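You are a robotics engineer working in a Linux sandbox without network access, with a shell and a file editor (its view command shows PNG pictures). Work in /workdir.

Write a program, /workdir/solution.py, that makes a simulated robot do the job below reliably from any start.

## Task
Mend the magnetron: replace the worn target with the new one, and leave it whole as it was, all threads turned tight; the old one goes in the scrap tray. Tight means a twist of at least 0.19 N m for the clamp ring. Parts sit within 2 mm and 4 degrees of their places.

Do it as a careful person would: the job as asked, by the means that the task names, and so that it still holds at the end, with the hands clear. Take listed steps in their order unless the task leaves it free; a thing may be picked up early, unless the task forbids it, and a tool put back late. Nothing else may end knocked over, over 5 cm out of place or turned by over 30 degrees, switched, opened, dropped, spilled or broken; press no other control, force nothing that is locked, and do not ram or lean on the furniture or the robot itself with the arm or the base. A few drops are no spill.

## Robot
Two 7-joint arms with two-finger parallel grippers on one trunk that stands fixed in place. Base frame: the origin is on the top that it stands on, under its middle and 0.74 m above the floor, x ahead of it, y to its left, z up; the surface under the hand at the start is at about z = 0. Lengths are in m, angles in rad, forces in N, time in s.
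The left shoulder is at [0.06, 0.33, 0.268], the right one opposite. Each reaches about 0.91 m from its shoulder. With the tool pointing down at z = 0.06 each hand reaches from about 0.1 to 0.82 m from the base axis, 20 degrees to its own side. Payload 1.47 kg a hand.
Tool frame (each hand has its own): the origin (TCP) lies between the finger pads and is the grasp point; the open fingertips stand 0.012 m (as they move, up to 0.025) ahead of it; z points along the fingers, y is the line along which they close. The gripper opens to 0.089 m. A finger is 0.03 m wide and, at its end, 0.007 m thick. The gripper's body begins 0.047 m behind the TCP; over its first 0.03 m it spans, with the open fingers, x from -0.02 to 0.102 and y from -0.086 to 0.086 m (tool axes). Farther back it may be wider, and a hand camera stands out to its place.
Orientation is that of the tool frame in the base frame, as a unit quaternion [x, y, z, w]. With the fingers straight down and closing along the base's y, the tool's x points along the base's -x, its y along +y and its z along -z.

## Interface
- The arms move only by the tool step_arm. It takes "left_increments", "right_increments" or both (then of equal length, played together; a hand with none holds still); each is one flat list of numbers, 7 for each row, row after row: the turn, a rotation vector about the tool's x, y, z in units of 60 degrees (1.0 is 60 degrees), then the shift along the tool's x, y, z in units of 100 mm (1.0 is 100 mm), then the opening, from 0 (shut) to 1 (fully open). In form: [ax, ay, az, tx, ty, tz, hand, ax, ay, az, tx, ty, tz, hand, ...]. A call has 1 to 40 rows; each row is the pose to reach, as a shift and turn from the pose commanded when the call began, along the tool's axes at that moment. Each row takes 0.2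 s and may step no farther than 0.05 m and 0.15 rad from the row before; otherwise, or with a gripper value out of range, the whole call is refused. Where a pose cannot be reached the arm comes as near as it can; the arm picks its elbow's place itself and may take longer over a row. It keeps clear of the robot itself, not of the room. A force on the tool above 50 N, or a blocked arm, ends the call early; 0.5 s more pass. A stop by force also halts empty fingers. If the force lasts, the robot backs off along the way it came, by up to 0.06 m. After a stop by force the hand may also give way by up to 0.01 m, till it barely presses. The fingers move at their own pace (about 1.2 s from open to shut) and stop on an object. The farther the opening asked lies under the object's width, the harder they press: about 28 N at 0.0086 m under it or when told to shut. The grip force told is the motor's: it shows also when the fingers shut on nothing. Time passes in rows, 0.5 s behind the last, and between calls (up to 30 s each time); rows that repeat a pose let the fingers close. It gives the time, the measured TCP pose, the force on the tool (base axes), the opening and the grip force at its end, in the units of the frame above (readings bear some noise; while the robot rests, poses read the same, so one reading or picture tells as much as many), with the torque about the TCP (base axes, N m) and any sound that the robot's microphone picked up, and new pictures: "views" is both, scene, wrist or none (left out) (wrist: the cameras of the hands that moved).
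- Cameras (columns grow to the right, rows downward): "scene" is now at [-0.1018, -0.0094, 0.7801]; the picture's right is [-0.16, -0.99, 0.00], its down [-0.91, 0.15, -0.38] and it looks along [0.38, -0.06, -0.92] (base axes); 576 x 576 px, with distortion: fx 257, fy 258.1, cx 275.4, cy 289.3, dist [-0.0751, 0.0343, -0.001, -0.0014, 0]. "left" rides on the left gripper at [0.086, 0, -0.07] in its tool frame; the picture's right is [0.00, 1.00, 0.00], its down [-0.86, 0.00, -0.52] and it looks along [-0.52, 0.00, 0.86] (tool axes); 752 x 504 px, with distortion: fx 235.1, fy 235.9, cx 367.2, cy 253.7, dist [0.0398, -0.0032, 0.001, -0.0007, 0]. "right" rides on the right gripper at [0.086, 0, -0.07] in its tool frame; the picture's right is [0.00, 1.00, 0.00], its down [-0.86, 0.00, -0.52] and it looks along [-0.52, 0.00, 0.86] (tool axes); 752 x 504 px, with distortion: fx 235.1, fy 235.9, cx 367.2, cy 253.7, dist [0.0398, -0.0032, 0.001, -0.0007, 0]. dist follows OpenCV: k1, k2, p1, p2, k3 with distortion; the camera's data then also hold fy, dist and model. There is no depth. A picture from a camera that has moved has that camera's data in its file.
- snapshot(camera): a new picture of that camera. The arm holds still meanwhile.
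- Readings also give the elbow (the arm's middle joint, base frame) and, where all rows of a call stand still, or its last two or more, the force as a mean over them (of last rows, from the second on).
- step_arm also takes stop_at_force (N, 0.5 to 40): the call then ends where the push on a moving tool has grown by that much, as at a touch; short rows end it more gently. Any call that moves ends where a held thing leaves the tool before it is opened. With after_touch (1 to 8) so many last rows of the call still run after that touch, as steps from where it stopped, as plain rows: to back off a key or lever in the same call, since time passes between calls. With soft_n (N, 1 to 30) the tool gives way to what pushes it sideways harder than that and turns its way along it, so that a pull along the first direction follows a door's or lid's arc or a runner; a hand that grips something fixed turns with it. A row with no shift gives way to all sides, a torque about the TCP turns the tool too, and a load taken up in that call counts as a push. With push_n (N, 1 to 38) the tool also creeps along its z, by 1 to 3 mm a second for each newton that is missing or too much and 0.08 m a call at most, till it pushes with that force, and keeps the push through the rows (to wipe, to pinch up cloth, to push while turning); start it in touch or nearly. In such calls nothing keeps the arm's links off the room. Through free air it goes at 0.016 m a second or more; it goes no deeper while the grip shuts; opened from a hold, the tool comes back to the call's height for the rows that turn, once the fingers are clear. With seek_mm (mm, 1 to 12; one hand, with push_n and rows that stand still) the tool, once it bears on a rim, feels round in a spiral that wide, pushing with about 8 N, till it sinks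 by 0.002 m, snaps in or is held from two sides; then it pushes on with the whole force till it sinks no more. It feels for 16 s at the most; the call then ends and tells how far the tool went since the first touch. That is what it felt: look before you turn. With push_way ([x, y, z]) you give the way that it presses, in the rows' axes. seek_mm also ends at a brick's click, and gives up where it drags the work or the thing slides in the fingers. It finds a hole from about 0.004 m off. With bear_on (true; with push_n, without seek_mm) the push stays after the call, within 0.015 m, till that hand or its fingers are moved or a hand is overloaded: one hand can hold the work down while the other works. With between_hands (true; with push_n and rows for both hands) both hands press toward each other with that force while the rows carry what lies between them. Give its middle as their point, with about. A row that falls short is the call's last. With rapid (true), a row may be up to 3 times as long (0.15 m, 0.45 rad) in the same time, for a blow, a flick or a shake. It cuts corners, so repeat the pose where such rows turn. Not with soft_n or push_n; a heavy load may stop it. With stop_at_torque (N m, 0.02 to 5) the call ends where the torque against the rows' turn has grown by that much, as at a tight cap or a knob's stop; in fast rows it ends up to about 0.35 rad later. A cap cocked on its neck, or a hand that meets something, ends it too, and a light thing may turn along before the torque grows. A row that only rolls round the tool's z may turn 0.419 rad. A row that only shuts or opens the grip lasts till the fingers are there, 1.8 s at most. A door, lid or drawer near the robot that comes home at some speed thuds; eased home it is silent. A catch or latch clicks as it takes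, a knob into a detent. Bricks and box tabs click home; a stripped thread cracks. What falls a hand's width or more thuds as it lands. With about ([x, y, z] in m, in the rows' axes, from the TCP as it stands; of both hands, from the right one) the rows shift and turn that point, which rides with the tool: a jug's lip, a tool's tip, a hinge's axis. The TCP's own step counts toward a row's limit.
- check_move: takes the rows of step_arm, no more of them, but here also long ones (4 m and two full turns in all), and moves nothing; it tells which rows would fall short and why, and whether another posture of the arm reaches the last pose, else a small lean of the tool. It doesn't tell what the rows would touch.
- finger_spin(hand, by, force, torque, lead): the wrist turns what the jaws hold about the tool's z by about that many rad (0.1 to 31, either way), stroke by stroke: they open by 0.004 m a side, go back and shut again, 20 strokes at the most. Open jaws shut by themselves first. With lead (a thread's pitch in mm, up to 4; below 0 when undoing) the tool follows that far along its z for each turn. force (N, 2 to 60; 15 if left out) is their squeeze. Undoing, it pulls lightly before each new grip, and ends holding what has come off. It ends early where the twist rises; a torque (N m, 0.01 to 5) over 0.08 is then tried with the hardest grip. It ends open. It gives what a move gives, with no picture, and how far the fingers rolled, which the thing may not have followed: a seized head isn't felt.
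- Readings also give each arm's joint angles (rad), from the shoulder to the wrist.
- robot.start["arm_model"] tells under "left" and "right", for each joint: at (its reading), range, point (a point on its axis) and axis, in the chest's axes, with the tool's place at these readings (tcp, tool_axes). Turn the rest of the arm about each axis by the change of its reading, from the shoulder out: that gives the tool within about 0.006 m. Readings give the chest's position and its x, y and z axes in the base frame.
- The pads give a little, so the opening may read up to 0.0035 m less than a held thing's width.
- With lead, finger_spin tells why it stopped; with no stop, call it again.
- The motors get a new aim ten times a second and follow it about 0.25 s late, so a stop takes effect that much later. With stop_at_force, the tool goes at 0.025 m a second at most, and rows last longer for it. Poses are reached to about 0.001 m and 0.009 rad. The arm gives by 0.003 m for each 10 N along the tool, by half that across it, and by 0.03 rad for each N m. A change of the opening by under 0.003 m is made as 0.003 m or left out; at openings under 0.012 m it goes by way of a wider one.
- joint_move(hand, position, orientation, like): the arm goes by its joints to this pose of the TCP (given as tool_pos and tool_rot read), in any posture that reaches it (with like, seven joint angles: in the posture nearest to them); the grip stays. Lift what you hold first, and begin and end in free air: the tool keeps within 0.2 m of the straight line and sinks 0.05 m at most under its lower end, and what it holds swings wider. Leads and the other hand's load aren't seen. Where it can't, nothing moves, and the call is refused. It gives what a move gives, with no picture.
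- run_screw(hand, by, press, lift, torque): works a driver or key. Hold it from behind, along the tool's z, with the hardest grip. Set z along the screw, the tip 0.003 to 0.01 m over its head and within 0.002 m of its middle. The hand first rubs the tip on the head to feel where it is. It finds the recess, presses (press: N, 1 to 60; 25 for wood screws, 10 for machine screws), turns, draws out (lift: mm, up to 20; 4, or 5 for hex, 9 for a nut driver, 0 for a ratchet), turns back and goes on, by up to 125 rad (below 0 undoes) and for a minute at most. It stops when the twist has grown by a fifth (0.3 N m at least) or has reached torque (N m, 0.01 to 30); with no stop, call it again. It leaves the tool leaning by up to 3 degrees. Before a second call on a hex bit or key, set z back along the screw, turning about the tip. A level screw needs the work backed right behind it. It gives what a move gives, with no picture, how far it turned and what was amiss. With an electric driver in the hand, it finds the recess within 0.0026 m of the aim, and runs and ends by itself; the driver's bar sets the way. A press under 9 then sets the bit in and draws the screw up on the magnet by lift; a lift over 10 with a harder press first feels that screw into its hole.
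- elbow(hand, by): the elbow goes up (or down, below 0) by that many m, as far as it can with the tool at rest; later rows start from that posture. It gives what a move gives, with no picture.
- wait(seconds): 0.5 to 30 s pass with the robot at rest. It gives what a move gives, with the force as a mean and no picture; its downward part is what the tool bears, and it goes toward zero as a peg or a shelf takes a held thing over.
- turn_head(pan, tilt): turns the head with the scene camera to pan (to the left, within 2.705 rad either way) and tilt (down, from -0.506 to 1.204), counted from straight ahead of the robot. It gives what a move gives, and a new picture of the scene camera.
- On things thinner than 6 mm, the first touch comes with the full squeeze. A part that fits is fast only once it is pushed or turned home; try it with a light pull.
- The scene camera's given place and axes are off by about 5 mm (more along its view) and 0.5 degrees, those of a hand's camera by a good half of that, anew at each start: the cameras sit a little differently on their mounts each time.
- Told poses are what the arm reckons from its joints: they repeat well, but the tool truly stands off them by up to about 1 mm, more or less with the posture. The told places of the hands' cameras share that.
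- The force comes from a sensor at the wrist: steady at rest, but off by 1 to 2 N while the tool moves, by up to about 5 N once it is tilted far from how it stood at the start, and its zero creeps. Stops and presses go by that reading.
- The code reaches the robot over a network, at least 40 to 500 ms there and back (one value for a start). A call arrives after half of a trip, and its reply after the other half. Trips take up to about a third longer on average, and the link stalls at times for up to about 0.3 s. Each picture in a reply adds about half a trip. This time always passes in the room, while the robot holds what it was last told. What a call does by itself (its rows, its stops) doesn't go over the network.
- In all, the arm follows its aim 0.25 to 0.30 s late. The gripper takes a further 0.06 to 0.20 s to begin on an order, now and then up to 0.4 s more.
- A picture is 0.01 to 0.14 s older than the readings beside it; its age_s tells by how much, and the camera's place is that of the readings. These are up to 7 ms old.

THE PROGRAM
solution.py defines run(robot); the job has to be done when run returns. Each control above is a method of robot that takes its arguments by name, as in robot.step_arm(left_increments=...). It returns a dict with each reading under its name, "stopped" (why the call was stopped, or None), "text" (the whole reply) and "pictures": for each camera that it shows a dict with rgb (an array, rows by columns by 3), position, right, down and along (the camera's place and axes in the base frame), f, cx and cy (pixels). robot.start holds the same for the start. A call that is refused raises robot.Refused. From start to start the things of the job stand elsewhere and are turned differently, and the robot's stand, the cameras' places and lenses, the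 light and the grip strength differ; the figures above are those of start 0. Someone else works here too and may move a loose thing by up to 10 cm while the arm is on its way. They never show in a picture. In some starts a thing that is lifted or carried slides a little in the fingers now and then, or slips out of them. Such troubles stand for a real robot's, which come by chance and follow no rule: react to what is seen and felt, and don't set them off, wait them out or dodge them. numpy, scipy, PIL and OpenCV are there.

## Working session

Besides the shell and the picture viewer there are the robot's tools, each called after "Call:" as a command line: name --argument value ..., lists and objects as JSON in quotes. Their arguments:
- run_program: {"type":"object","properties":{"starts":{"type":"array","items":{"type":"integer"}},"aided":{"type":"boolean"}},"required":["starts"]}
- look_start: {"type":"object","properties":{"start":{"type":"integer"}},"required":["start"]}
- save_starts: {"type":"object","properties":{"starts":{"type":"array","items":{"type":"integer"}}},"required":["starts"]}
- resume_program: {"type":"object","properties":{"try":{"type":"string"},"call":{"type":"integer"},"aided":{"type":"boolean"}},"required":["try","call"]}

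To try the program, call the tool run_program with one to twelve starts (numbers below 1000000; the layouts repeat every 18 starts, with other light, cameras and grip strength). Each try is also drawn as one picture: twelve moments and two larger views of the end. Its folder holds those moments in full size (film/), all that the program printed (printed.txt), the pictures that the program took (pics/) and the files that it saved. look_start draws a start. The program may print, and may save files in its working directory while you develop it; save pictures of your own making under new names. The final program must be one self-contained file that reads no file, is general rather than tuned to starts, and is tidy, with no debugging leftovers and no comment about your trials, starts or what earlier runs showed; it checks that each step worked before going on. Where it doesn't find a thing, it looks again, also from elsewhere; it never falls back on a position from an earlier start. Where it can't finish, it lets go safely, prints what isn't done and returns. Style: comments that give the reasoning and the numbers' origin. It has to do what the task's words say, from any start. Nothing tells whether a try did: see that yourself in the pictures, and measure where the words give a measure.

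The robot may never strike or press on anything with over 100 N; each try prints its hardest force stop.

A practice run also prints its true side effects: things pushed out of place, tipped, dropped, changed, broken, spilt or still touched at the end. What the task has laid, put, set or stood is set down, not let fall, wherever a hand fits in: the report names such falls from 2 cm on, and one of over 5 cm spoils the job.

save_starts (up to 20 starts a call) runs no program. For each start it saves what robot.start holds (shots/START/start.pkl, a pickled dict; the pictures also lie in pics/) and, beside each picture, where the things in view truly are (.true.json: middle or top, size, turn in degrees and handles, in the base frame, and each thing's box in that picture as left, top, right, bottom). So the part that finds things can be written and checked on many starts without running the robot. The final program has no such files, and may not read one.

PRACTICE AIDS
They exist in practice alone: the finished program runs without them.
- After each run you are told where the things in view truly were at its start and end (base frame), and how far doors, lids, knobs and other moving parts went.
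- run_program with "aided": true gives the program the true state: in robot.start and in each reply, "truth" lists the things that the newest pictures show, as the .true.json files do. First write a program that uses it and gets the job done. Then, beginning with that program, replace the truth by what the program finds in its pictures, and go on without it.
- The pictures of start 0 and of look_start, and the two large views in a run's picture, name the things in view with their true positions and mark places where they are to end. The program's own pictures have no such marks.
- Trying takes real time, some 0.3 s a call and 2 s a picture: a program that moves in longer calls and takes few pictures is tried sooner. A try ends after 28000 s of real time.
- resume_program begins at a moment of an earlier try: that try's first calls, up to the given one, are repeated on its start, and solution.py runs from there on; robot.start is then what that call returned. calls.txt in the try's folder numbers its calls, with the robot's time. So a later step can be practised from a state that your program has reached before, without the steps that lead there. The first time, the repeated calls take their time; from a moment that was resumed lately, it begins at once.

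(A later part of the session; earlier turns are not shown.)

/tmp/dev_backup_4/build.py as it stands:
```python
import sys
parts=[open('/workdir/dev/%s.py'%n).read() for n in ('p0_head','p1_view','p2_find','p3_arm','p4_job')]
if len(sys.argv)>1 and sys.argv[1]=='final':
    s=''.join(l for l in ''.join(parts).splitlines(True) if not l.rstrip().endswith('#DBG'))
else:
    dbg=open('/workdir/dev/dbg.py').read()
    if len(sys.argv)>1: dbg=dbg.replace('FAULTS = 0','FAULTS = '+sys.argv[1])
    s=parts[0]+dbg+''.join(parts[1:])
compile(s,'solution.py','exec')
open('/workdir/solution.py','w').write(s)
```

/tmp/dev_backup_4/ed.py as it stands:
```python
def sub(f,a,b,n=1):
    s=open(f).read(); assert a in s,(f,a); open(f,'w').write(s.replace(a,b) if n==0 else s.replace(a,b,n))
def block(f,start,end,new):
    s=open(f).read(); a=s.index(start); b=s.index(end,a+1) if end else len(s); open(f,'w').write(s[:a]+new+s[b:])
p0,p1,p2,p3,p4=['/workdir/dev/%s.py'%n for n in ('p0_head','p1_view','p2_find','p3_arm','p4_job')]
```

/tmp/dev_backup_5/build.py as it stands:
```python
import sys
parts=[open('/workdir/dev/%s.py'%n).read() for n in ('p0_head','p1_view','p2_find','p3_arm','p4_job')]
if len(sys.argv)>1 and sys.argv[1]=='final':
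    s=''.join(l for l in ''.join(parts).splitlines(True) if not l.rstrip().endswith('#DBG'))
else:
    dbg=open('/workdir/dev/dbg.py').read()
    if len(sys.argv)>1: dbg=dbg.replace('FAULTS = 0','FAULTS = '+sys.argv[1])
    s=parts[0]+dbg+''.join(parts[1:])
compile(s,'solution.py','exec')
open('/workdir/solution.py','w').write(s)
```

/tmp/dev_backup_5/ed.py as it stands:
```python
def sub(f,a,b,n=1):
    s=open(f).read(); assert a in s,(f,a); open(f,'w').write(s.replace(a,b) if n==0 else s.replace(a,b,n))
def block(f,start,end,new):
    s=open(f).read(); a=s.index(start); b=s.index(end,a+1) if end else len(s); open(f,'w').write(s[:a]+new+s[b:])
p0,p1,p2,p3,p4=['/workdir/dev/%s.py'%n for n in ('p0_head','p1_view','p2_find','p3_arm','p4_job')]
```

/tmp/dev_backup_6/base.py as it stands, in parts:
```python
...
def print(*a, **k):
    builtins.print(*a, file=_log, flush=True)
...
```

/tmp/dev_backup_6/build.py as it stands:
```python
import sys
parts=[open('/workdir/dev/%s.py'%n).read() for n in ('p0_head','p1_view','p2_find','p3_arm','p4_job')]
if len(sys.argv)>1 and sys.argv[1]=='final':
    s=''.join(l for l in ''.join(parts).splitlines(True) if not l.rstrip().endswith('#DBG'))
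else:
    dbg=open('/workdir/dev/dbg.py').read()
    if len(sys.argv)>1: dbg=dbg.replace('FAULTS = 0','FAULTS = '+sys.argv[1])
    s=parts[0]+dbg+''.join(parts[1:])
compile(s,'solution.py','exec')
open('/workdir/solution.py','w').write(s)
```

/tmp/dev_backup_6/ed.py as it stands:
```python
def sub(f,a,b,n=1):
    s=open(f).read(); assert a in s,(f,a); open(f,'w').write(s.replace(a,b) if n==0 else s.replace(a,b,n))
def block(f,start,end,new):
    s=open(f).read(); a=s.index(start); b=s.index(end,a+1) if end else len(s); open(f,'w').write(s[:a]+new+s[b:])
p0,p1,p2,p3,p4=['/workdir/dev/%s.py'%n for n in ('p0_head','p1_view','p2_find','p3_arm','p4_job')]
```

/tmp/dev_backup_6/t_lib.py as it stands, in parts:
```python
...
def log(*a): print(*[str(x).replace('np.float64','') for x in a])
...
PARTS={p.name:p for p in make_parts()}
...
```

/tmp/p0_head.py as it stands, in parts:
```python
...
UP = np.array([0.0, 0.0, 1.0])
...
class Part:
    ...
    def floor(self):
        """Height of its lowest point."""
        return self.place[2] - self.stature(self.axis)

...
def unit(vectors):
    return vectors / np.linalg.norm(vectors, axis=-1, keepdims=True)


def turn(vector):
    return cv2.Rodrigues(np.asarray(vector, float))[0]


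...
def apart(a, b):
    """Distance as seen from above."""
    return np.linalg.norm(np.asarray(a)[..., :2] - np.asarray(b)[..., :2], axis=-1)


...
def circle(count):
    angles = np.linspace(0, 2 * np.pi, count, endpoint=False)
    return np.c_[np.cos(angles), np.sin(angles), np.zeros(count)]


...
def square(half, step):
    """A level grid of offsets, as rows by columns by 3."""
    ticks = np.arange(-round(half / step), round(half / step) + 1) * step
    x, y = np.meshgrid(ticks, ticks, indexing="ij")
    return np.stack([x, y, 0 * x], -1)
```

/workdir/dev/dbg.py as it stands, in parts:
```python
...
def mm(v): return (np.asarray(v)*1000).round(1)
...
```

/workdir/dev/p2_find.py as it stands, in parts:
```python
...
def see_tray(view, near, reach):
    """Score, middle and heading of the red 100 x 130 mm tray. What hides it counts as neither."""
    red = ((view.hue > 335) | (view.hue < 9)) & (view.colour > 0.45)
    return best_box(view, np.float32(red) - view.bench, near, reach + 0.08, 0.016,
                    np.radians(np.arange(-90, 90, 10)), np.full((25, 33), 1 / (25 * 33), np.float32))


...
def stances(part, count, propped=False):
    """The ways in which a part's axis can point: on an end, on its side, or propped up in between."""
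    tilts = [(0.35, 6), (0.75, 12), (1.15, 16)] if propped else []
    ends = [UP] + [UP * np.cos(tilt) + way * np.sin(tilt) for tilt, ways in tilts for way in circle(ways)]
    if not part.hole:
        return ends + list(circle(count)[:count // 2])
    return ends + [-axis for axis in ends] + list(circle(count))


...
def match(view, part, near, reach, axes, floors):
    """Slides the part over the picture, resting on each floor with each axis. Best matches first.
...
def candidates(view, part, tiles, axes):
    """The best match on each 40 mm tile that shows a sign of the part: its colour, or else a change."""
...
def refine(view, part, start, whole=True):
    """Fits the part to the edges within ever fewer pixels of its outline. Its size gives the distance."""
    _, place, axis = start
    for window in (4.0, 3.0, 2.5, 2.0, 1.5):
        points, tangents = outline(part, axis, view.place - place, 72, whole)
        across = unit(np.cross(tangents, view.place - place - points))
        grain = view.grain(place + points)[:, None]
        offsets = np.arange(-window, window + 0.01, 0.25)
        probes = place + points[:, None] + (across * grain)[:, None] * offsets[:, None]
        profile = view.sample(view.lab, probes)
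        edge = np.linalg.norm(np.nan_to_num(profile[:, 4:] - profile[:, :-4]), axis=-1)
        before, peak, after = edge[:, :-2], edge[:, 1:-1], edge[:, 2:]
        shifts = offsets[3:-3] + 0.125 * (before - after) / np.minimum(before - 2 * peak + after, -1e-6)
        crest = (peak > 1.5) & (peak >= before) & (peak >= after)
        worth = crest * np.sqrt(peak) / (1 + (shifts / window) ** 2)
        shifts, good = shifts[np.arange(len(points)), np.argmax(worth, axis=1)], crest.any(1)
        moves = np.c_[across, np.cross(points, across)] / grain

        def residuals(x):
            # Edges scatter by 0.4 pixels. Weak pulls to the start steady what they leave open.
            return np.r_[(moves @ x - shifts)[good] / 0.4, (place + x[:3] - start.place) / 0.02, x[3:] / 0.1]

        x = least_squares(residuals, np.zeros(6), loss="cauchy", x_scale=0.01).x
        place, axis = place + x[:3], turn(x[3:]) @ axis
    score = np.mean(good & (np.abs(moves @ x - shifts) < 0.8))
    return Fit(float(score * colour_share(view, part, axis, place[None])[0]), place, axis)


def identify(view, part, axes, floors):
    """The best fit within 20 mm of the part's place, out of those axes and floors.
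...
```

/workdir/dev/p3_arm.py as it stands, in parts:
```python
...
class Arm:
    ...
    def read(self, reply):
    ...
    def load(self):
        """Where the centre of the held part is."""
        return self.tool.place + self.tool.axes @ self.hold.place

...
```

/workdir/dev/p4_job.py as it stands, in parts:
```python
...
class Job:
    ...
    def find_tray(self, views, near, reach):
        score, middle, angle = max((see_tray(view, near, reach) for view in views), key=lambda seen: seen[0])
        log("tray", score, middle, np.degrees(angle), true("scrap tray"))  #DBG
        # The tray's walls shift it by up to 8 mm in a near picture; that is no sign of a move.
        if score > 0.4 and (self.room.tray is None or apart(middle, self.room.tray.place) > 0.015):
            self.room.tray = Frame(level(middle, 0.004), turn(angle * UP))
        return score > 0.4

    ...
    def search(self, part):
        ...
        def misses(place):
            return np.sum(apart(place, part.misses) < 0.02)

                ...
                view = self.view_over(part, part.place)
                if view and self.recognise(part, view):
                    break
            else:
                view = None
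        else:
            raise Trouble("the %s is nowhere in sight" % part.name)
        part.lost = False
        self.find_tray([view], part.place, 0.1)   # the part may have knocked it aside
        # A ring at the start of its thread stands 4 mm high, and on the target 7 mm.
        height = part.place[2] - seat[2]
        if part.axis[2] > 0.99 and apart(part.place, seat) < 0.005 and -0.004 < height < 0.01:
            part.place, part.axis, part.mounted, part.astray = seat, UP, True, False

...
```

```bash
cat /tmp/bash_jobs.1000/1275a2716090/stdout /tmp/bash_jobs.1000/1275a2716090/stderr; cd /workdir; python3 - <<'E'
import pickle
R=pickle.load(open('/tmp/ev.pkl','rb'))
def ok(r): return r['score']>=r['sure'] and r['err']<=0.005 and r['dtilt']<=15
for r in R:
    a,b=r['A'],r['B']
    if a['there'] and not (ok(a) and ok(b)): print(a['f'][14:],a['part'],a['tt'],'| A %.2f %.1f %.0f | B %.2f %.1f %.0f'%(a['score'],1000*a['err'],a['dtilt'],b['score'],1000*b['err'],b['dtilt']))
E
```

```text
449
shield A 108 missed 15 wrong 0 | neg 98 [0.83 0.82 0.74 0.72 0.71 0.64 0.63 0.63 0.63 0.62] time 1.6
shield B 108 missed 0 wrong 0 | neg 104 [0.83 0.82 0.74 0.72 0.71 0.64 0.63 0.63 0.63 0.62] time 3.0
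clamp ring A 90 missed 0 wrong 11 | neg 34 [0.79 0.78 0.   0.   0.   0.   0.   0.   0.   0.  ] time 1.6
clamp ring B 90 missed 0 wrong 8 | neg 34 [0.79 0.78 0.   0.   0.   0.   0.   0.   0.   0.  ] time 3.0
worn target A 48 missed 0 wrong 2 | neg 21 [1.   1.   1.   0.41 0.39 0.36 0.33 0.23 0.21 0.05] time 0.6
worn target B 48 missed 0 wrong 3 | neg 21 [1.   1.   1.   0.34 0.33 0.33 0.28 0.26 0.21 0.05] time 1.1
new target A 32 missed 0 wrong 1 | neg 0 [] time 0.6
new target B 32 missed 0 wrong 1 | neg 0 [] time 1.1

real	15m15.446s
user	30m1.373s
sys	0m4.248s
021_start2/dump_217.pkl new target 0 | A 0.73 3.2 29 | B 0.68 5.2 10
023_start28/dump_160.pkl clamp ring 180 | A 0.46 2.7 166 | B 0.43 3.0 152
023_start28/dump_216.pkl clamp ring 90 | A 0.50 5.0 4 | B 0.73 3.7 2
024_start31/dump_1063.pkl clamp ring 143 | A 0.60 0.4 16 | B 0.54 1.6 26
024_start31/dump_262.pkl clamp ring 143 | A 0.60 0.9 105 | B 0.71 2.1 3
024_start31/dump_461.pkl clamp ring 143 | A 0.92 4.0 104 | B 0.92 4.0 2
024_start31/dump_471.pkl clamp ring 143 | A 0.61 3.1 105 | B 0.58 5.9 5
026_start41/dump_173.pkl clamp ring 25 | A 0.51 8.3 61 | B 0.51 8.3 61
026_start48/dump_173.pkl clamp ring 0 | A 1.00 5.2 2 | B 1.00 5.2 2
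038_start5024/dump_192.pkl clamp ring 180 | A 0.57 2.1 18 | B 0.72 2.3 16
038_start5034/dump_184.pkl worn target 0 | A 0.81 2.1 3 | B 0.77 3.6 17
041_start7002/dump_149.pkl clamp ring 33 | A 0.48 7.3 63 | B 0.53 16.7 91
041_start7005/dump_282.pkl clamp ring 90 | A 0.87 5.1 1 | B 0.87 5.1 1
041_start7010/dump_1049.pkl shield 148 | A 0.29 0.7 53 | B 0.61 1.2 0
041_start7010/dump_1123.pkl shield 148 | A 0.42 15.7 9 | B 0.51 1.7 0
041_start7010/dump_1267.pkl shield 148 | A 0.40 4.7 35 | B 0.62 1.3 0
041_start7010/dump_1469.pkl shield 148 | A 0.36 2.1 75 | B 0.59 1.0 0
041_start7010/dump_1653.pkl shield 148 | A 0.34 2.2 48 | B 0.57 1.1 0
041_start7010/dump_1761.pkl shield 148 | A 0.47 15.6 9 | B 0.52 1.3 0
041_start7010/dump_1907.pkl shield 148 | A 0.32 1.1 52 | B 0.62 1.3 0
041_start7010/dump_1939.pkl shield 148 | A 0.35 3.5 8 | B 0.50 1.3 0
041_start7010/dump_2091.pkl shield 148 | A 0.34 1.5 49 | B 0.60 1.1 0
041_start7010/dump_2280.pkl shield 148 | A 0.35 2.3 51 | B 0.57 1.2 0
041_start7010/dump_461.pkl shield 148 | A 0.43 4.4 79 | B 0.61 1.2 0
041_start7010/dump_485.pkl shield 148 | A 0.35 13.2 54 | B 0.57 0.9 0
041_start7010/dump_783.pkl shield 148 | A 0.39 5.1 35 | B 0.60 1.6 0
041_start7010/dump_951.pkl shield 148 | A 0.41 15.8 10 | B 0.52 1.3 0
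041_start7012/dump_554.pkl shield 90 | A 0.37 11.2 25 | B 0.51 0.8 0
041_start7019/dump_289.pkl worn target 31 | A 0.77 2.4 15 | B 0.74 2.3 16
041_start7019/dump_412.pkl worn target 31 | A 0.78 2.4 19 | B 0.77 2.4 18
```

```bash
cd /workdir && python3 - <<'E'
exec(open('/workdir/dev/ed.py').read())
sub(p2,"""    tilts = [(0.35, 6), (0.75, 12), (1.15, 16)] if propped else []
    ends = [UP] + [UP * np.cos(tilt) + way * np.sin(tilt) for tilt, ways in tilts for way in circle(ways)]
""","""    tilts = np.arange(1, count // 4) * 2 * np.pi / count if propped else []
    ends = [UP] + [UP * np.cos(tilt) + way * np.sin(tilt)
                   for tilt in tilts for way in circle(round(count * np.sin(tilt)))]
""")
sub(p2,'''"""The ways in which a part's axis can point: on an end, on its side, or propped up in between."""''','''"""Axes of a part on an end, on its side, or propped up in between, at so many to a full turn."""''')
E
python3 dev/build.py && cat > /tmp/tr.py <<'E'
exec(open('/workdir/dev/t_lib.py').read())
from multiprocessing import Pool
cv2.setNumThreads(1)
I=pickle.load(open('/tmp/idx.pkl','rb'))
def one(f):
    run=os.path.dirname(f); L=open(run+'/log.txt').read()
    m=re.findall(r'^tray .*TRUE@\S+ \[(.*?)\]',L,re.M)
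    if not m or len(set(m))>1 or '7019' in f: return None
    c=np.array(m[0].split(','),float)
    d,v,t,part=load(f)
    sc,mid,ang=see_tray(v,c,0.3)
    return sc,apart(mid,c),apart(d['place'],c),np.degrees(ang)
fs=[x[0] for x in I if x[2]<0.03][::4]
with Pool(2) as P: R=np.array([r for r in P.map(one,fs,4) if r])
for lo,hi in ((0.4,0.5),(0.5,0.6),(0.6,0.7),(0.7,0.8),(0.8,0.9),(0.9,1.1)):
    k=(R[:,0]>lo)&(R[:,0]<=hi); print(lo,k.sum(),'err',np.sort(R[k,1]*1000)[::-1][:10].round(),'dist',np.sort(R[k,2]*1000)[:6].round())
k=R[:,2]<0.1; print('near',R[k].round(3))
E
time python3 /tmp/tr.py
```

```text
0.4 6 err [60. 25. 22. 16. 11.  6.] dist [159. 178. 291. 345. 384. 498.]
0.5 12 err [40. 37. 28. 20. 20. 16. 16.  9.  8.  6.] dist [ 89. 117. 136. 140. 145. 161.]
0.6 12 err [38. 37. 27. 24. 22. 20. 20. 20. 16. 16.] dist [ 38.  75. 151. 152. 158. 175.]
0.7 10 err [44. 16. 11.  9.  9.  9.  8.  8.  4.  4.] dist [111. 134. 144. 145. 148. 158.]
0.8 19 err [48. 23. 20. 20. 17. 14. 13. 13. 13. 11.] dist [ 29.  37.  38. 107. 123. 171.]
0.9 38 err [33. 13. 12. 12. 12. 11.  9.  9.  9.  9.] dist [ 22.  27.  28.  32.  38. 135.]
near [[0.921 0.004 0.027 0.   ]
 [0.92  0.004 0.038 0.   ]
 [0.921 0.    0.022 0.   ]
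 [0.921 0.    0.032 0.   ]
 [0.872 0.004 0.037 0.   ]
 [0.68  0.004 0.038 0.   ]
 [0.837 0.004 0.038 0.   ]
 [0.868 0.006 0.029 0.   ]
 [0.928 0.    0.028 0.   ]
 [0.559 0.028 0.089 0.   ]
 [0.659 0.024 0.075 0.   ]]
real	0m17.208s
user	0m31.411s
sys	0m1.686s
```

```bash
cd /workdir && python3 - <<'E'
exec(open('/workdir/dev/ed.py').read())
sub(p4,"""        self.find_tray([view], part.place, 0.1)   # the part may have knocked it aside
""","""        if misses(part.place) > 1:
            # The tray is loose, too, and may be what stands in the fingers' way.
            self.find_tray([view], part.place, 0.05)
""")
E
python3 dev/build.py && cat > /tmp/fuzz.py <<'E'
exec(open('/workdir/dev/t_lib.py').read())
import warnings, traceback
from multiprocessing import Pool
cv2.setNumThreads(1)
I=pickle.load(open('/tmp/idx.pkl','rb'))
def one(seed):
    rng=np.random.default_rng(seed); f=I[rng.integers(len(I))][0]
    d,v,t,_=load(f); bad=[]
    for k in range(6):
        part=list(PARTS.values())[rng.integers(4)]
        near=v.place+rng.normal(size=3)*rng.choice([0.005,0.03,0.1,0.5])
        part=replace(part,place=near,axis=unit(rng.normal(size=3)))
        ax=stances(part,24,propped=True); ax=[ax[i] for i in rng.choice(len(ax),12,replace=False)]+[UP]
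        try:
            with warnings.catch_warnings():
                warnings.simplefilter('error')
                fit=identify(v,part,ax,[part.floor(),0,0.055,0.125,v.place[2]])
                assert np.isfinite(fit.score) and np.isfinite(fit.place).all()
                fit=refine(v,part,match(v,part,near,0.01,[UP],[near[2]])[0],whole=False)
                assert np.isfinite(fit.score) and np.isfinite(fit.place).all()
                candidates(v,part,near+square(0.04,0.04).reshape(-1,3),stances(part,4))
        except Exception: bad.append((part.name,mm(near-v.place),traceback.format_exc()[-420:]))
    return bad
with Pool(2) as P: R=[b for r in P.map(one,range(120)) for b in r]
print(len(R)); seen=set()
for b in R:
    if b[2][-200:] not in seen: seen.add(b[2][-200:]); print(*b)
E
time timeout 560 python3 /tmp/fuzz.py
```

```text
1
clamp ring [-1.1  2.3 -4.6] 
                          out=out, **kwargs)
                          ^^^^^^^^^^^^^^^^^^
    warnings.warn("Mean of empty slice.", RuntimeWarning, stacklevel=2)
    ~~~~~~~~~~~~~^^^^^^^^^^^^^^^^^^^^^^^^^^^^^^^^^^^^^^^^^^^^^^^^^^^^^^
RuntimeWarning: Mean of empty slice.

real	1m42.061s
user	3m17.734s
sys	0m1.360s
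```

```bash
cd /workdir && python3 - <<'E'
exec(open('/workdir/dev/ed.py').read())
sub(p2,"""    score = np.mean(good & (np.abs(moves @ x - shifts) < 0.8))
""","""    score = np.sum(good & (np.abs(moves @ x - shifts) < 0.8)) / max(len(points), 1)
""")
E
python3 dev/build.py && sed -i 's/range(120)/range(0,240)/; s/\[-420:\]/[-1500:]/' /tmp/fuzz.py && time timeout 560 python3 /tmp/fuzz.py; python3 dev/build.py 3
```

```text
0
real	3m37.241s
user	6m50.455s
sys	0m2.570s
```

Call:
run_program --starts '[7003,7010,7019,7101,7102,7103,7104,7105,7106,7107,7108,7109]' --aided true

```text
start 7003: the program ran to its end; ended at 1004 s after 475 calls; force stops 0; side effects: none; picture: runs/042_start7003/film.png
truly, at the start (base frame, m): new target middle [0.126, 0.045, 0.023], turned -64.0 degrees; clamp ring middle [0.15, 0.2, 0.121], turned -90.0 degrees; ground shield middle [0.15, 0.2, 0.11], turned -90.0 degrees; worn target middle [0.15, 0.2, 0.123], turned -90.0 degrees; leaflet middle [0.434, 0.263, 0.133], turned -77.0 degrees; vacuum fitting middle [0.552, 0.644, 0.02], turned -93.0 degrees; swab tub middle [0.548, 0.738, 0.069], turned -93.0 degrees
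truly, at the end (base frame, m): new target middle [0.15, 0.2, 0.123], turned -137.0 degrees; clamp ring middle [0.15, 0.2, 0.121], turned -115.0 degrees; ground shield middle [0.15, 0.2, 0.11], turned -67.0 degrees; worn target middle [0.195, 0.466, 0.009], turned -30.0 degrees; scrap top [0.189, 0.442, 0.004], turned -90.0 degrees
Trouble: the shield slipped out of the fingers.
Trouble: the shield has been moved.
The clamp ring takes a twist of 0.31 N m.
Trouble: the shield slipped out of the fingers.
The shield is home, within 0.1 mm of its old height.

start 7010: the program ran to its end; ended at 1249 s after 692 calls; force stops 0; side effects: none; picture: runs/042_start7010/film.png
truly, at the start (base frame, m): new target middle [0.236, -0.433, 0.023], turned -70.0 degrees; clamp ring middle [0.15, -0.2, 0.121], turned -90.0 degrees; ground shield middle [0.15, -0.2, 0.11], turned -90.0 degrees; worn target middle [0.15, -0.2, 0.123], turned -90.0 degrees; scrap top [0.19, 0.04, 0.004], turned -90.0 degrees; leaflet middle [0.467, -0.305, 0.133], turned -98.0 degrees; target rest middle [0.233, -0.434, 0.009], turned -70.0 degrees; scrap tray middle [0.19, 0.04, 0.011], turned -90.0 degrees
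truly, at the end (base frame, m): new target middle [0.15, -0.2, 0.123], turned 129.0 degrees; clamp ring middle [0.15, -0.2, 0.121], turned -132.0 degrees; ground shield middle [0.15, -0.2, 0.11], turned -94.0 degrees; worn target middle [0.193, 0.043, 0.009], turned -139.0 degrees; scrap top [0.183, 0.044, 0.004], turned -88.0 degrees; swab tub middle [0.548, 0.338, 0.069], turned -93.0 degrees
Trouble: the worn target slipped out of the fingers.
Trouble: the worn target slipped out of the fingers.
Trouble: the worn target slipped out of the fingers.
Trouble: the new target is out of reach.
Trouble: the new target slipped out of the fingers.
Trouble: the clamp ring slipped out of the fingers.
Trouble: the clamp ring is not where it was.
The clamp ring takes a twist of 0.33 N m.
The shield is home, within 0.2 mm of its old height.

start 7019: the program ran to its end; ended at 1061 s after 547 calls; force stops 0; side effects: none; picture: runs/042_start7019/film.png
truly, at the start (base frame, m): new target middle [0.138, -0.027, 0.023], turned -127.0 degrees; clamp ring middle [0.15, 0.2, 0.121], turned -90.0 degrees; ground shield middle [0.15, 0.2, 0.11], turned -90.0 degrees; worn target middle [0.15, 0.2, 0.123], turned -90.0 degrees; scrap top [0.19, 0.44, 0.004], turned -90.0 degrees; leaflet middle [0.447, 0.226, 0.133], turned -81.0 degrees; scrap tray middle [0.19, 0.44, 0.011], turned -90.0 degrees; target rest middle [0.136, -0.025, 0.009], turned -127.0 degrees
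truly, at the end (base frame, m): new target middle [0.15, 0.2, 0.123], turned 158.0 degrees; clamp ring middle [0.15, 0.2, 0.121], turned 53.0 degrees; ground shield middle [0.15, 0.2, 0.11], turned -90.0 degrees; worn target middle [0.205, 0.455, 0.009], turned 67.0 degrees; scrap top [0.19, 0.44, 0.004], turned -90.0 degrees
Trouble: the clamp ring slipped out of the fingers.
Trouble: the worn target slipped out of the fingers.
Trouble: the worn target slipped out of the fingers.
The clamp ring takes a twist of 0.31 N m.
The shield is home, within 0.0 mm of its old height.

start 7101: the program ran to its end; ended at 1262 s after 632 calls; force stops 0; side effects: none; picture: runs/042_start7101/film.png
truly, at the start (base frame, m): new target middle [0.184, 0.054, 0.023], turned -75.0 degrees; clamp ring middle [0.15, 0.2, 0.121], turned -90.0 degrees; ground shield middle [0.15, 0.2, 0.11], turned -90.0 degrees; worn target middle [0.15, 0.2, 0.123], turned -90.0 degrees; scrap top [0.19, 0.44, 0.004], turned -90.0 degrees; leaflet middle [0.406, 0.26, 0.133], turned -101.0 degrees; scrap tray middle [0.19, 0.44, 0.011], turned -90.0 degrees; target rest middle [0.181, 0.053, 0.009], turned -75.0 degrees; vacuum fitting middle [0.552, 0.644, 0.02], turned -93.0 degrees
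truly, at the end (base frame, m): new target middle [0.15, 0.2, 0.123], turned -145.0 degrees; clamp ring middle [0.15, 0.2, 0.121], turned -138.0 degrees; ground shield middle [0.15, 0.2, 0.11], turned -132.0 degrees; worn target middle [0.198, 0.457, 0.009], turned 3.0 degrees; scrap top [0.19, 0.44, 0.004], turned -90.0 degrees
Trouble: the shield slipped out of the fingers.
Trouble: the clamp ring slipped out of the fingers.
Trouble: the worn target slipped out of the fingers.
Trouble: the clamp ring slipped out of the fingers.
The clamp ring takes a twist of 0.32 N m.
Trouble: the shield slipped out of the fingers.
The shield is home, within 0.1 mm of its old height.

start 7102: the program ran to its end; ended at 985 s after 522 calls; force stops 0; side effects: none; picture: runs/042_start7102/film.png
truly, at the start (base frame, m): new target middle [0.097, -0.216, 0.023], turned -122.0 degrees; clamp ring middle [0.15, 0.0, 0.121], turned -90.0 degrees; ground shield middle [0.15, 0.0, 0.11], turned -90.0 degrees; worn target middle [0.15, 0.0, 0.123], turned -90.0 degrees; scrap top [0.19, 0.24, 0.004], turned -90.0 degrees; leaflet middle [0.492, -0.119, 0.133], turned -91.0 degrees; scrap tray middle [0.19, 0.24, 0.011], turned -90.0 degrees
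truly, at the end (base frame, m): new target middle [0.15, 0.0, 0.123], turned 98.0 degrees; clamp ring middle [0.15, 0.0, 0.121], turned -132.0 degrees; ground shield middle [0.15, 0.0, 0.11], turned -85.0 degrees; worn target middle [0.198, 0.215, 0.009], turned -75.0 degrees; scrap top [0.19, 0.238, 0.004], turned -90.0 degrees
Trouble: the shield slipped out of the fingers.
Trouble: the clamp ring slipped out of the fingers.
Trouble: the new target is out of reach.
Trouble: the new target slipped out of the fingers.
The clamp ring takes a twist of 0.29 N m.
The shield is home, within 0.3 mm of its old height.

start 7103: the program ran to its end; ended at 1241 s after 646 calls; force stops 0; side effects: none; picture: runs/042_start7103/film.png
truly, at the start (base frame, m): new target middle [0.155, -0.049, 0.023], turned -65.0 degrees; clamp ring middle [0.15, 0.2, 0.121], turned -90.0 degrees; ground shield middle [0.15, 0.2, 0.11], turned -90.0 degrees; worn target middle [0.15, 0.2, 0.123], turned -90.0 degrees; scrap top [0.19, 0.44, 0.004], turned -90.0 degrees; leaflet middle [0.419, 0.253, 0.133], turned -96.0 degrees; swab tub middle [0.548, 0.738, 0.069], turned -93.0 degrees; vacuum fitting middle [0.552, 0.644, 0.02], turned -93.0 degrees; scrap tray middle [0.19, 0.44, 0.011], turned -90.0 degrees; target rest middle [0.153, -0.05, 0.009], turned -65.0 degrees
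truly, at the end (base frame, m): new target middle [0.15, 0.2, 0.123], turned 37.0 degrees; clamp ring middle [0.15, 0.2, 0.121], turned -168.0 degrees; ground shield middle [0.15, 0.2, 0.11], turned 111.0 degrees; worn target middle [0.202, 0.46, 0.009], turned -30.0 degrees; scrap top [0.19, 0.44, 0.004], turned -90.0 degrees
Trouble: the clamp ring slipped out of the fingers.
Trouble: the clamp ring slipped out of the fingers.
The clamp ring takes a twist of 0.30 N m.
Trouble: the shield slipped out of the fingers.
The shield is home, within 0.1 mm of its old height.

start 7104: the program ran to its end; ended at 1595 s after 832 calls; force stops 1, the hardest at 58 N; side effects: none; picture: runs/042_start7104/film.png
truly, at the start (base frame, m): new target middle [0.273, -0.355, 0.023], turned -93.0 degrees; clamp ring middle [0.15, -0.2, 0.121], turned -90.0 degrees; ground shield middle [0.15, -0.2, 0.11], turned -90.0 degrees; worn target middle [0.15, -0.2, 0.123], turned -90.0 degrees; scrap top [0.19, 0.04, 0.004], turned -90.0 degrees; target rest middle [0.27, -0.355, 0.009], turned -93.0 degrees; leaflet middle [0.467, -0.257, 0.133], turned -100.0 degrees; scrap tray middle [0.19, 0.04, 0.011], turned -90.0 degrees
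truly, at the end (base frame, m): new target middle [0.273, -0.355, 0.023], turned -93.0 degrees; clamp ring middle [0.15, -0.2, 0.124], turned -77.0 degrees; ground shield middle [0.321, -0.18, 0.025], turned -165.0 degrees; worn target middle [0.15, -0.2, 0.123], turned -90.0 degrees; scrap top [0.19, 0.04, 0.004], turned -90.0 degrees; swab tub middle [0.548, 0.338, 0.069], turned -93.0 degrees
Trouble: the clamp ring slipped out of the fingers.
Trouble: the clamp ring is not where it was.
Trouble: the clamp ring is not where it was.
Trouble: the left arm didn't get to its place.
Trouble: the clamp ring slipped out of the fingers.
Trouble: the clamp ring has been moved.
Trouble: the clamp ring is not where it was.
Trouble: the clamp ring doesn't fill the grip as it should.
Trouble: the clamp ring has been moved.
Trouble: the clamp ring has been moved.
Trouble: the clamp ring is not where it was.
Trouble: the clamp ring has been moved.
Trouble: the clamp ring has been moved.
Trouble: the clamp ring doesn't fill the grip as it should.
Trouble: the clamp ring has been moved.
Trouble: the clamp ring has been moved.
Trouble: the clamp ring is not where it was.
Trouble: the clamp ring is not where it was.
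Trouble: the clamp ring has been moved.
Traceback (most recent call last):
  File "solution.py", line 1698, in run
    job.work()
    ~~~~~~~~^^
  File "solution.py", line 1662, in work
    self.step()
    ~~~~~~~~~^^
  File "solution.py", line 1627, in step
    self.tidy(misplaced[0])
    ~~~~~~~~~^^^^^^^^^^^^^^
  File "solution.py", line 1333, in tidy
    if not self.take(part, self.arms, LEANS if squared(part.axis)[2] == 1 else LEANS + TURNS, goals):
           ~~~~~~~~~^^^^^^^^^^^^^^^^^^^^^^^^^^^^^^^^^^^^^^^^^^^^^^^^^^^^^^^^^^^^^^^^^^^^^^^^^^^^^^^^
  File "solution.py", line 1249, in take
    self.pick(low, hold)
    ~~~~~~~~~^^^^^^^^^^^
  File "solution.py", line 1273, in pick
    raise Trouble("the %s has been moved" % part.name)
<run_path>.Trouble: the clamp ring has been moved
Stopped: the clamp ring has been moved. Not done: scrapping the worn target, fitting the new target, tightening the clamp ring on it, pressing the shield home.

start 7105: the program ran to its end; ended at 890 s after 397 calls; force stops 0; side effects: none; picture: runs/042_start7105/film.png
truly, at the start (base frame, m): new target middle [0.16, 0.031, 0.023], turned -62.0 degrees; clamp ring middle [0.15, 0.2, 0.121], turned -90.0 degrees; ground shield middle [0.15, 0.2, 0.11], turned -90.0 degrees; worn target middle [0.15, 0.2, 0.123], turned -90.0 degrees; scrap top [0.19, 0.44, 0.004], turned -90.0 degrees; leaflet middle [0.463, 0.3, 0.133], turned -95.0 degrees; scrap tray middle [0.19, 0.44, 0.011], turned -90.0 degrees
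truly, at the end (base frame, m): new target middle [0.15, 0.2, 0.123], turned -137.0 degrees; clamp ring middle [0.15, 0.2, 0.121], turned -41.0 degrees; ground shield middle [0.15, 0.2, 0.11], turned -92.0 degrees; worn target middle [0.203, 0.461, 0.009], turned -30.0 degrees; scrap top [0.19, 0.44, 0.004], turned -90.0 degrees
Trouble: the clamp ring slipped out of the fingers.
The clamp ring takes a twist of 0.31 N m.
The shield is home, within 0.2 mm of its old height.

start 7106: the program ran to its end; ended at 2376 s after 1538 calls; force stops 0; side effects: none; picture: runs/042_start7106/film.png
truly, at the start (base frame, m): new target middle [0.158, -0.039, 0.023], turned -62.0 degrees; clamp ring middle [0.15, 0.2, 0.121], turned -90.0 degrees; ground shield middle [0.15, 0.2, 0.11], turned -90.0 degrees; worn target middle [0.15, 0.2, 0.123], turned -90.0 degrees; scrap top [0.19, 0.44, 0.004], turned -90.0 degrees; leaflet middle [0.466, 0.253, 0.133], turned -100.0 degrees; vacuum fitting middle [0.552, 0.644, 0.02], turned -93.0 degrees; scrap tray middle [0.19, 0.44, 0.011], turned -90.0 degrees; target rest middle [0.155, -0.041, 0.009], turned -62.0 degrees; swab tub middle [0.548, 0.738, 0.069], turned -93.0 degrees
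truly, at the end (base frame, m): new target middle [0.15, 0.2, 0.123], turned 148.0 degrees; clamp ring middle [0.028, -0.242, 0.024], turned -111.0 degrees; ground shield middle [0.32, -0.04, 0.025], turned -45.0 degrees; worn target middle [0.198, 0.466, 0.009], turned -30.0 degrees; scrap top [0.189, 0.442, 0.004], turned -90.0 degrees; leaflet middle [0.466, 0.253, 0.133], turned -100.0 degrees
Trouble: the clamp ring slipped out of the fingers.
Trouble: the clamp ring slipped out of the fingers.
Trouble: the clamp ring slipped out of the fingers.
Trouble: the clamp ring is out of both arms' reach.
Trouble: the clamp ring is out of both arms' reach.
Trouble: the clamp ring is out of both arms' reach.
Trouble: the clamp ring is out of both arms' reach.
Trouble: the clamp ring is out of both arms' reach.
Trouble: the clamp ring is out of both arms' reach.
Trouble: the clamp ring is out of both arms' reach.
Trouble: the clamp ring is out of both arms' reach.
Traceback (most recent call last):
  File "solution.py", line 1698, in run
    job.work()
    ~~~~~~~~^^
  File "solution.py", line 1662, in work
    self.step()
    ~~~~~~~~~^^
  File "solution.py", line 1627, in step
    self.tidy(misplaced[0])
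    ~~~~~~~~~^^^^^^^^^^^^^^
  File "solution.py", line 1334, in tidy
    raise Lost(part, "is out of both arms' reach")
<run_path>.Lost: the clamp ring is out of both arms' reach
Stopped: the clamp ring is out of both arms' reach. Not done: tightening the clamp ring on it, pressing the shield home.

start 7107: the program ran to its end; ended at 1249 s after 642 calls; force stops 0; side effects: none; picture: runs/042_start7107/film.png
truly, at the start (base frame, m): new target middle [0.227, 0.002, 0.023], turned -95.0 degrees; clamp ring middle [0.15, 0.2, 0.121], turned -90.0 degrees; ground shield middle [0.15, 0.2, 0.11], turned -90.0 degrees; worn target middle [0.15, 0.2, 0.123], turned -90.0 degrees; leaflet middle [0.418, 0.315, 0.133], turned -106.0 degrees; vacuum fitting middle [0.552, 0.644, 0.02], turned -93.0 degrees; target rest middle [0.224, 0.002, 0.009], turned -95.0 degrees; swab tub middle [0.548, 0.738, 0.069], turned -93.0 degrees; scrap tray middle [0.19, 0.44, 0.011], turned -90.0 degrees
truly, at the end (base frame, m): new target middle [0.15, 0.2, 0.123], turned 126.0 degrees; clamp ring middle [0.15, 0.2, 0.121], turned 62.0 degrees; ground shield middle [0.15, 0.2, 0.11], turned 44.0 degrees; worn target middle [0.198, 0.46, 0.009], turned -30.0 degrees; scrap top [0.19, 0.44, 0.004], turned -90.0 degrees
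Trouble: the clamp ring slipped out of the fingers.
Trouble: the new target slipped out of the fingers.
The clamp ring takes a twist of 0.32 N m.
Trouble: the shield slipped out of the fingers.
Trouble: the shield is not where it was.
Trouble: the shield has been moved.
Trouble: the shield is not where it was.
The shield is home, within 0.0 mm of its old height.

start 7108: the program ran to its end; ended at 1738 s after 806 calls; force stops 0; side effects: mg scrap was pushed out of place; picture: runs/042_start7108/film.png
truly, at the start (base frame, m): new target middle [0.242, -0.345, 0.023], turned -112.0 degrees; clamp ring middle [0.15, -0.1, 0.121], turned -90.0 degrees; ground shield middle [0.15, -0.1, 0.11], turned -90.0 degrees; worn target middle [0.15, -0.1, 0.123], turned -90.0 degrees; scrap top [0.19, 0.14, 0.004], turned -90.0 degrees; leaflet middle [0.487, -0.231, 0.133], turned -94.0 degrees; target rest middle [0.239, -0.344, 0.009], turned -112.0 degrees
truly, at the end (base frame, m): new target middle [0.15, -0.1, 0.123], turned -37.0 degrees; clamp ring middle [0.15, -0.1, 0.121], turned -135.0 degrees; ground shield middle [0.15, -0.1, 0.11], turned 108.0 degrees; worn target middle [0.182, 0.228, 0.009], turned 41.0 degrees; scrap top [0.172, 0.247, 0.004], turned -61.0 degrees; swab tub middle [0.548, 0.438, 0.069], turned -93.0 degrees
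Trouble: the worn target slipped out of the fingers.
The clamp ring takes a twist of 0.30 N m.
Trouble: the shield slipped out of the fingers.
Trouble: the shield is nowhere in sight.
Trouble: the shield slipped out of the fingers.
The shield is home, within 0.1 mm of its old height.

start 7109: the program ran to its end; ended at 1209 s after 582 calls; force stops 0; side effects: none; picture: runs/042_start7109/film.png
truly, at the start (base frame, m): new target middle [0.138, -0.027, 0.023], turned -127.0 degrees; clamp ring middle [0.15, 0.2, 0.121], turned -90.0 degrees; ground shield middle [0.15, 0.2, 0.11], turned -90.0 degrees; worn target middle [0.15, 0.2, 0.123], turned -90.0 degrees; scrap top [0.19, 0.44, 0.004], turned -90.0 degrees; scrap tray middle [0.19, 0.44, 0.011], turned -90.0 degrees; leaflet middle [0.447, 0.226, 0.133], turned -81.0 degrees; vacuum fitting middle [0.552, 0.644, 0.02], turned -93.0 degrees; swab tub middle [0.548, 0.738, 0.069], turned -93.0 degrees; target rest middle [0.136, -0.025, 0.009], turned -127.0 degrees
truly, at the end (base frame, m): new target middle [0.15, 0.2, 0.123], turned -6.0 degrees; clamp ring middle [0.15, 0.2, 0.121], turned -149.0 degrees; ground shield middle [0.15, 0.2, 0.11], turned -89.0 degrees; worn target middle [0.203, 0.461, 0.009], turned -30.0 degrees; scrap top [0.19, 0.44, 0.004], turned -90.0 degrees
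Trouble: the clamp ring slipped out of the fingers.
Trouble: the clamp ring slipped out of the fingers.
Trouble: the clamp ring slipped out of the fingers.
Trouble: the new target slipped out of the fingers.
The clamp ring takes a twist of 0.29 N m.
The shield is home, within 0.0 mm of its old height.
```

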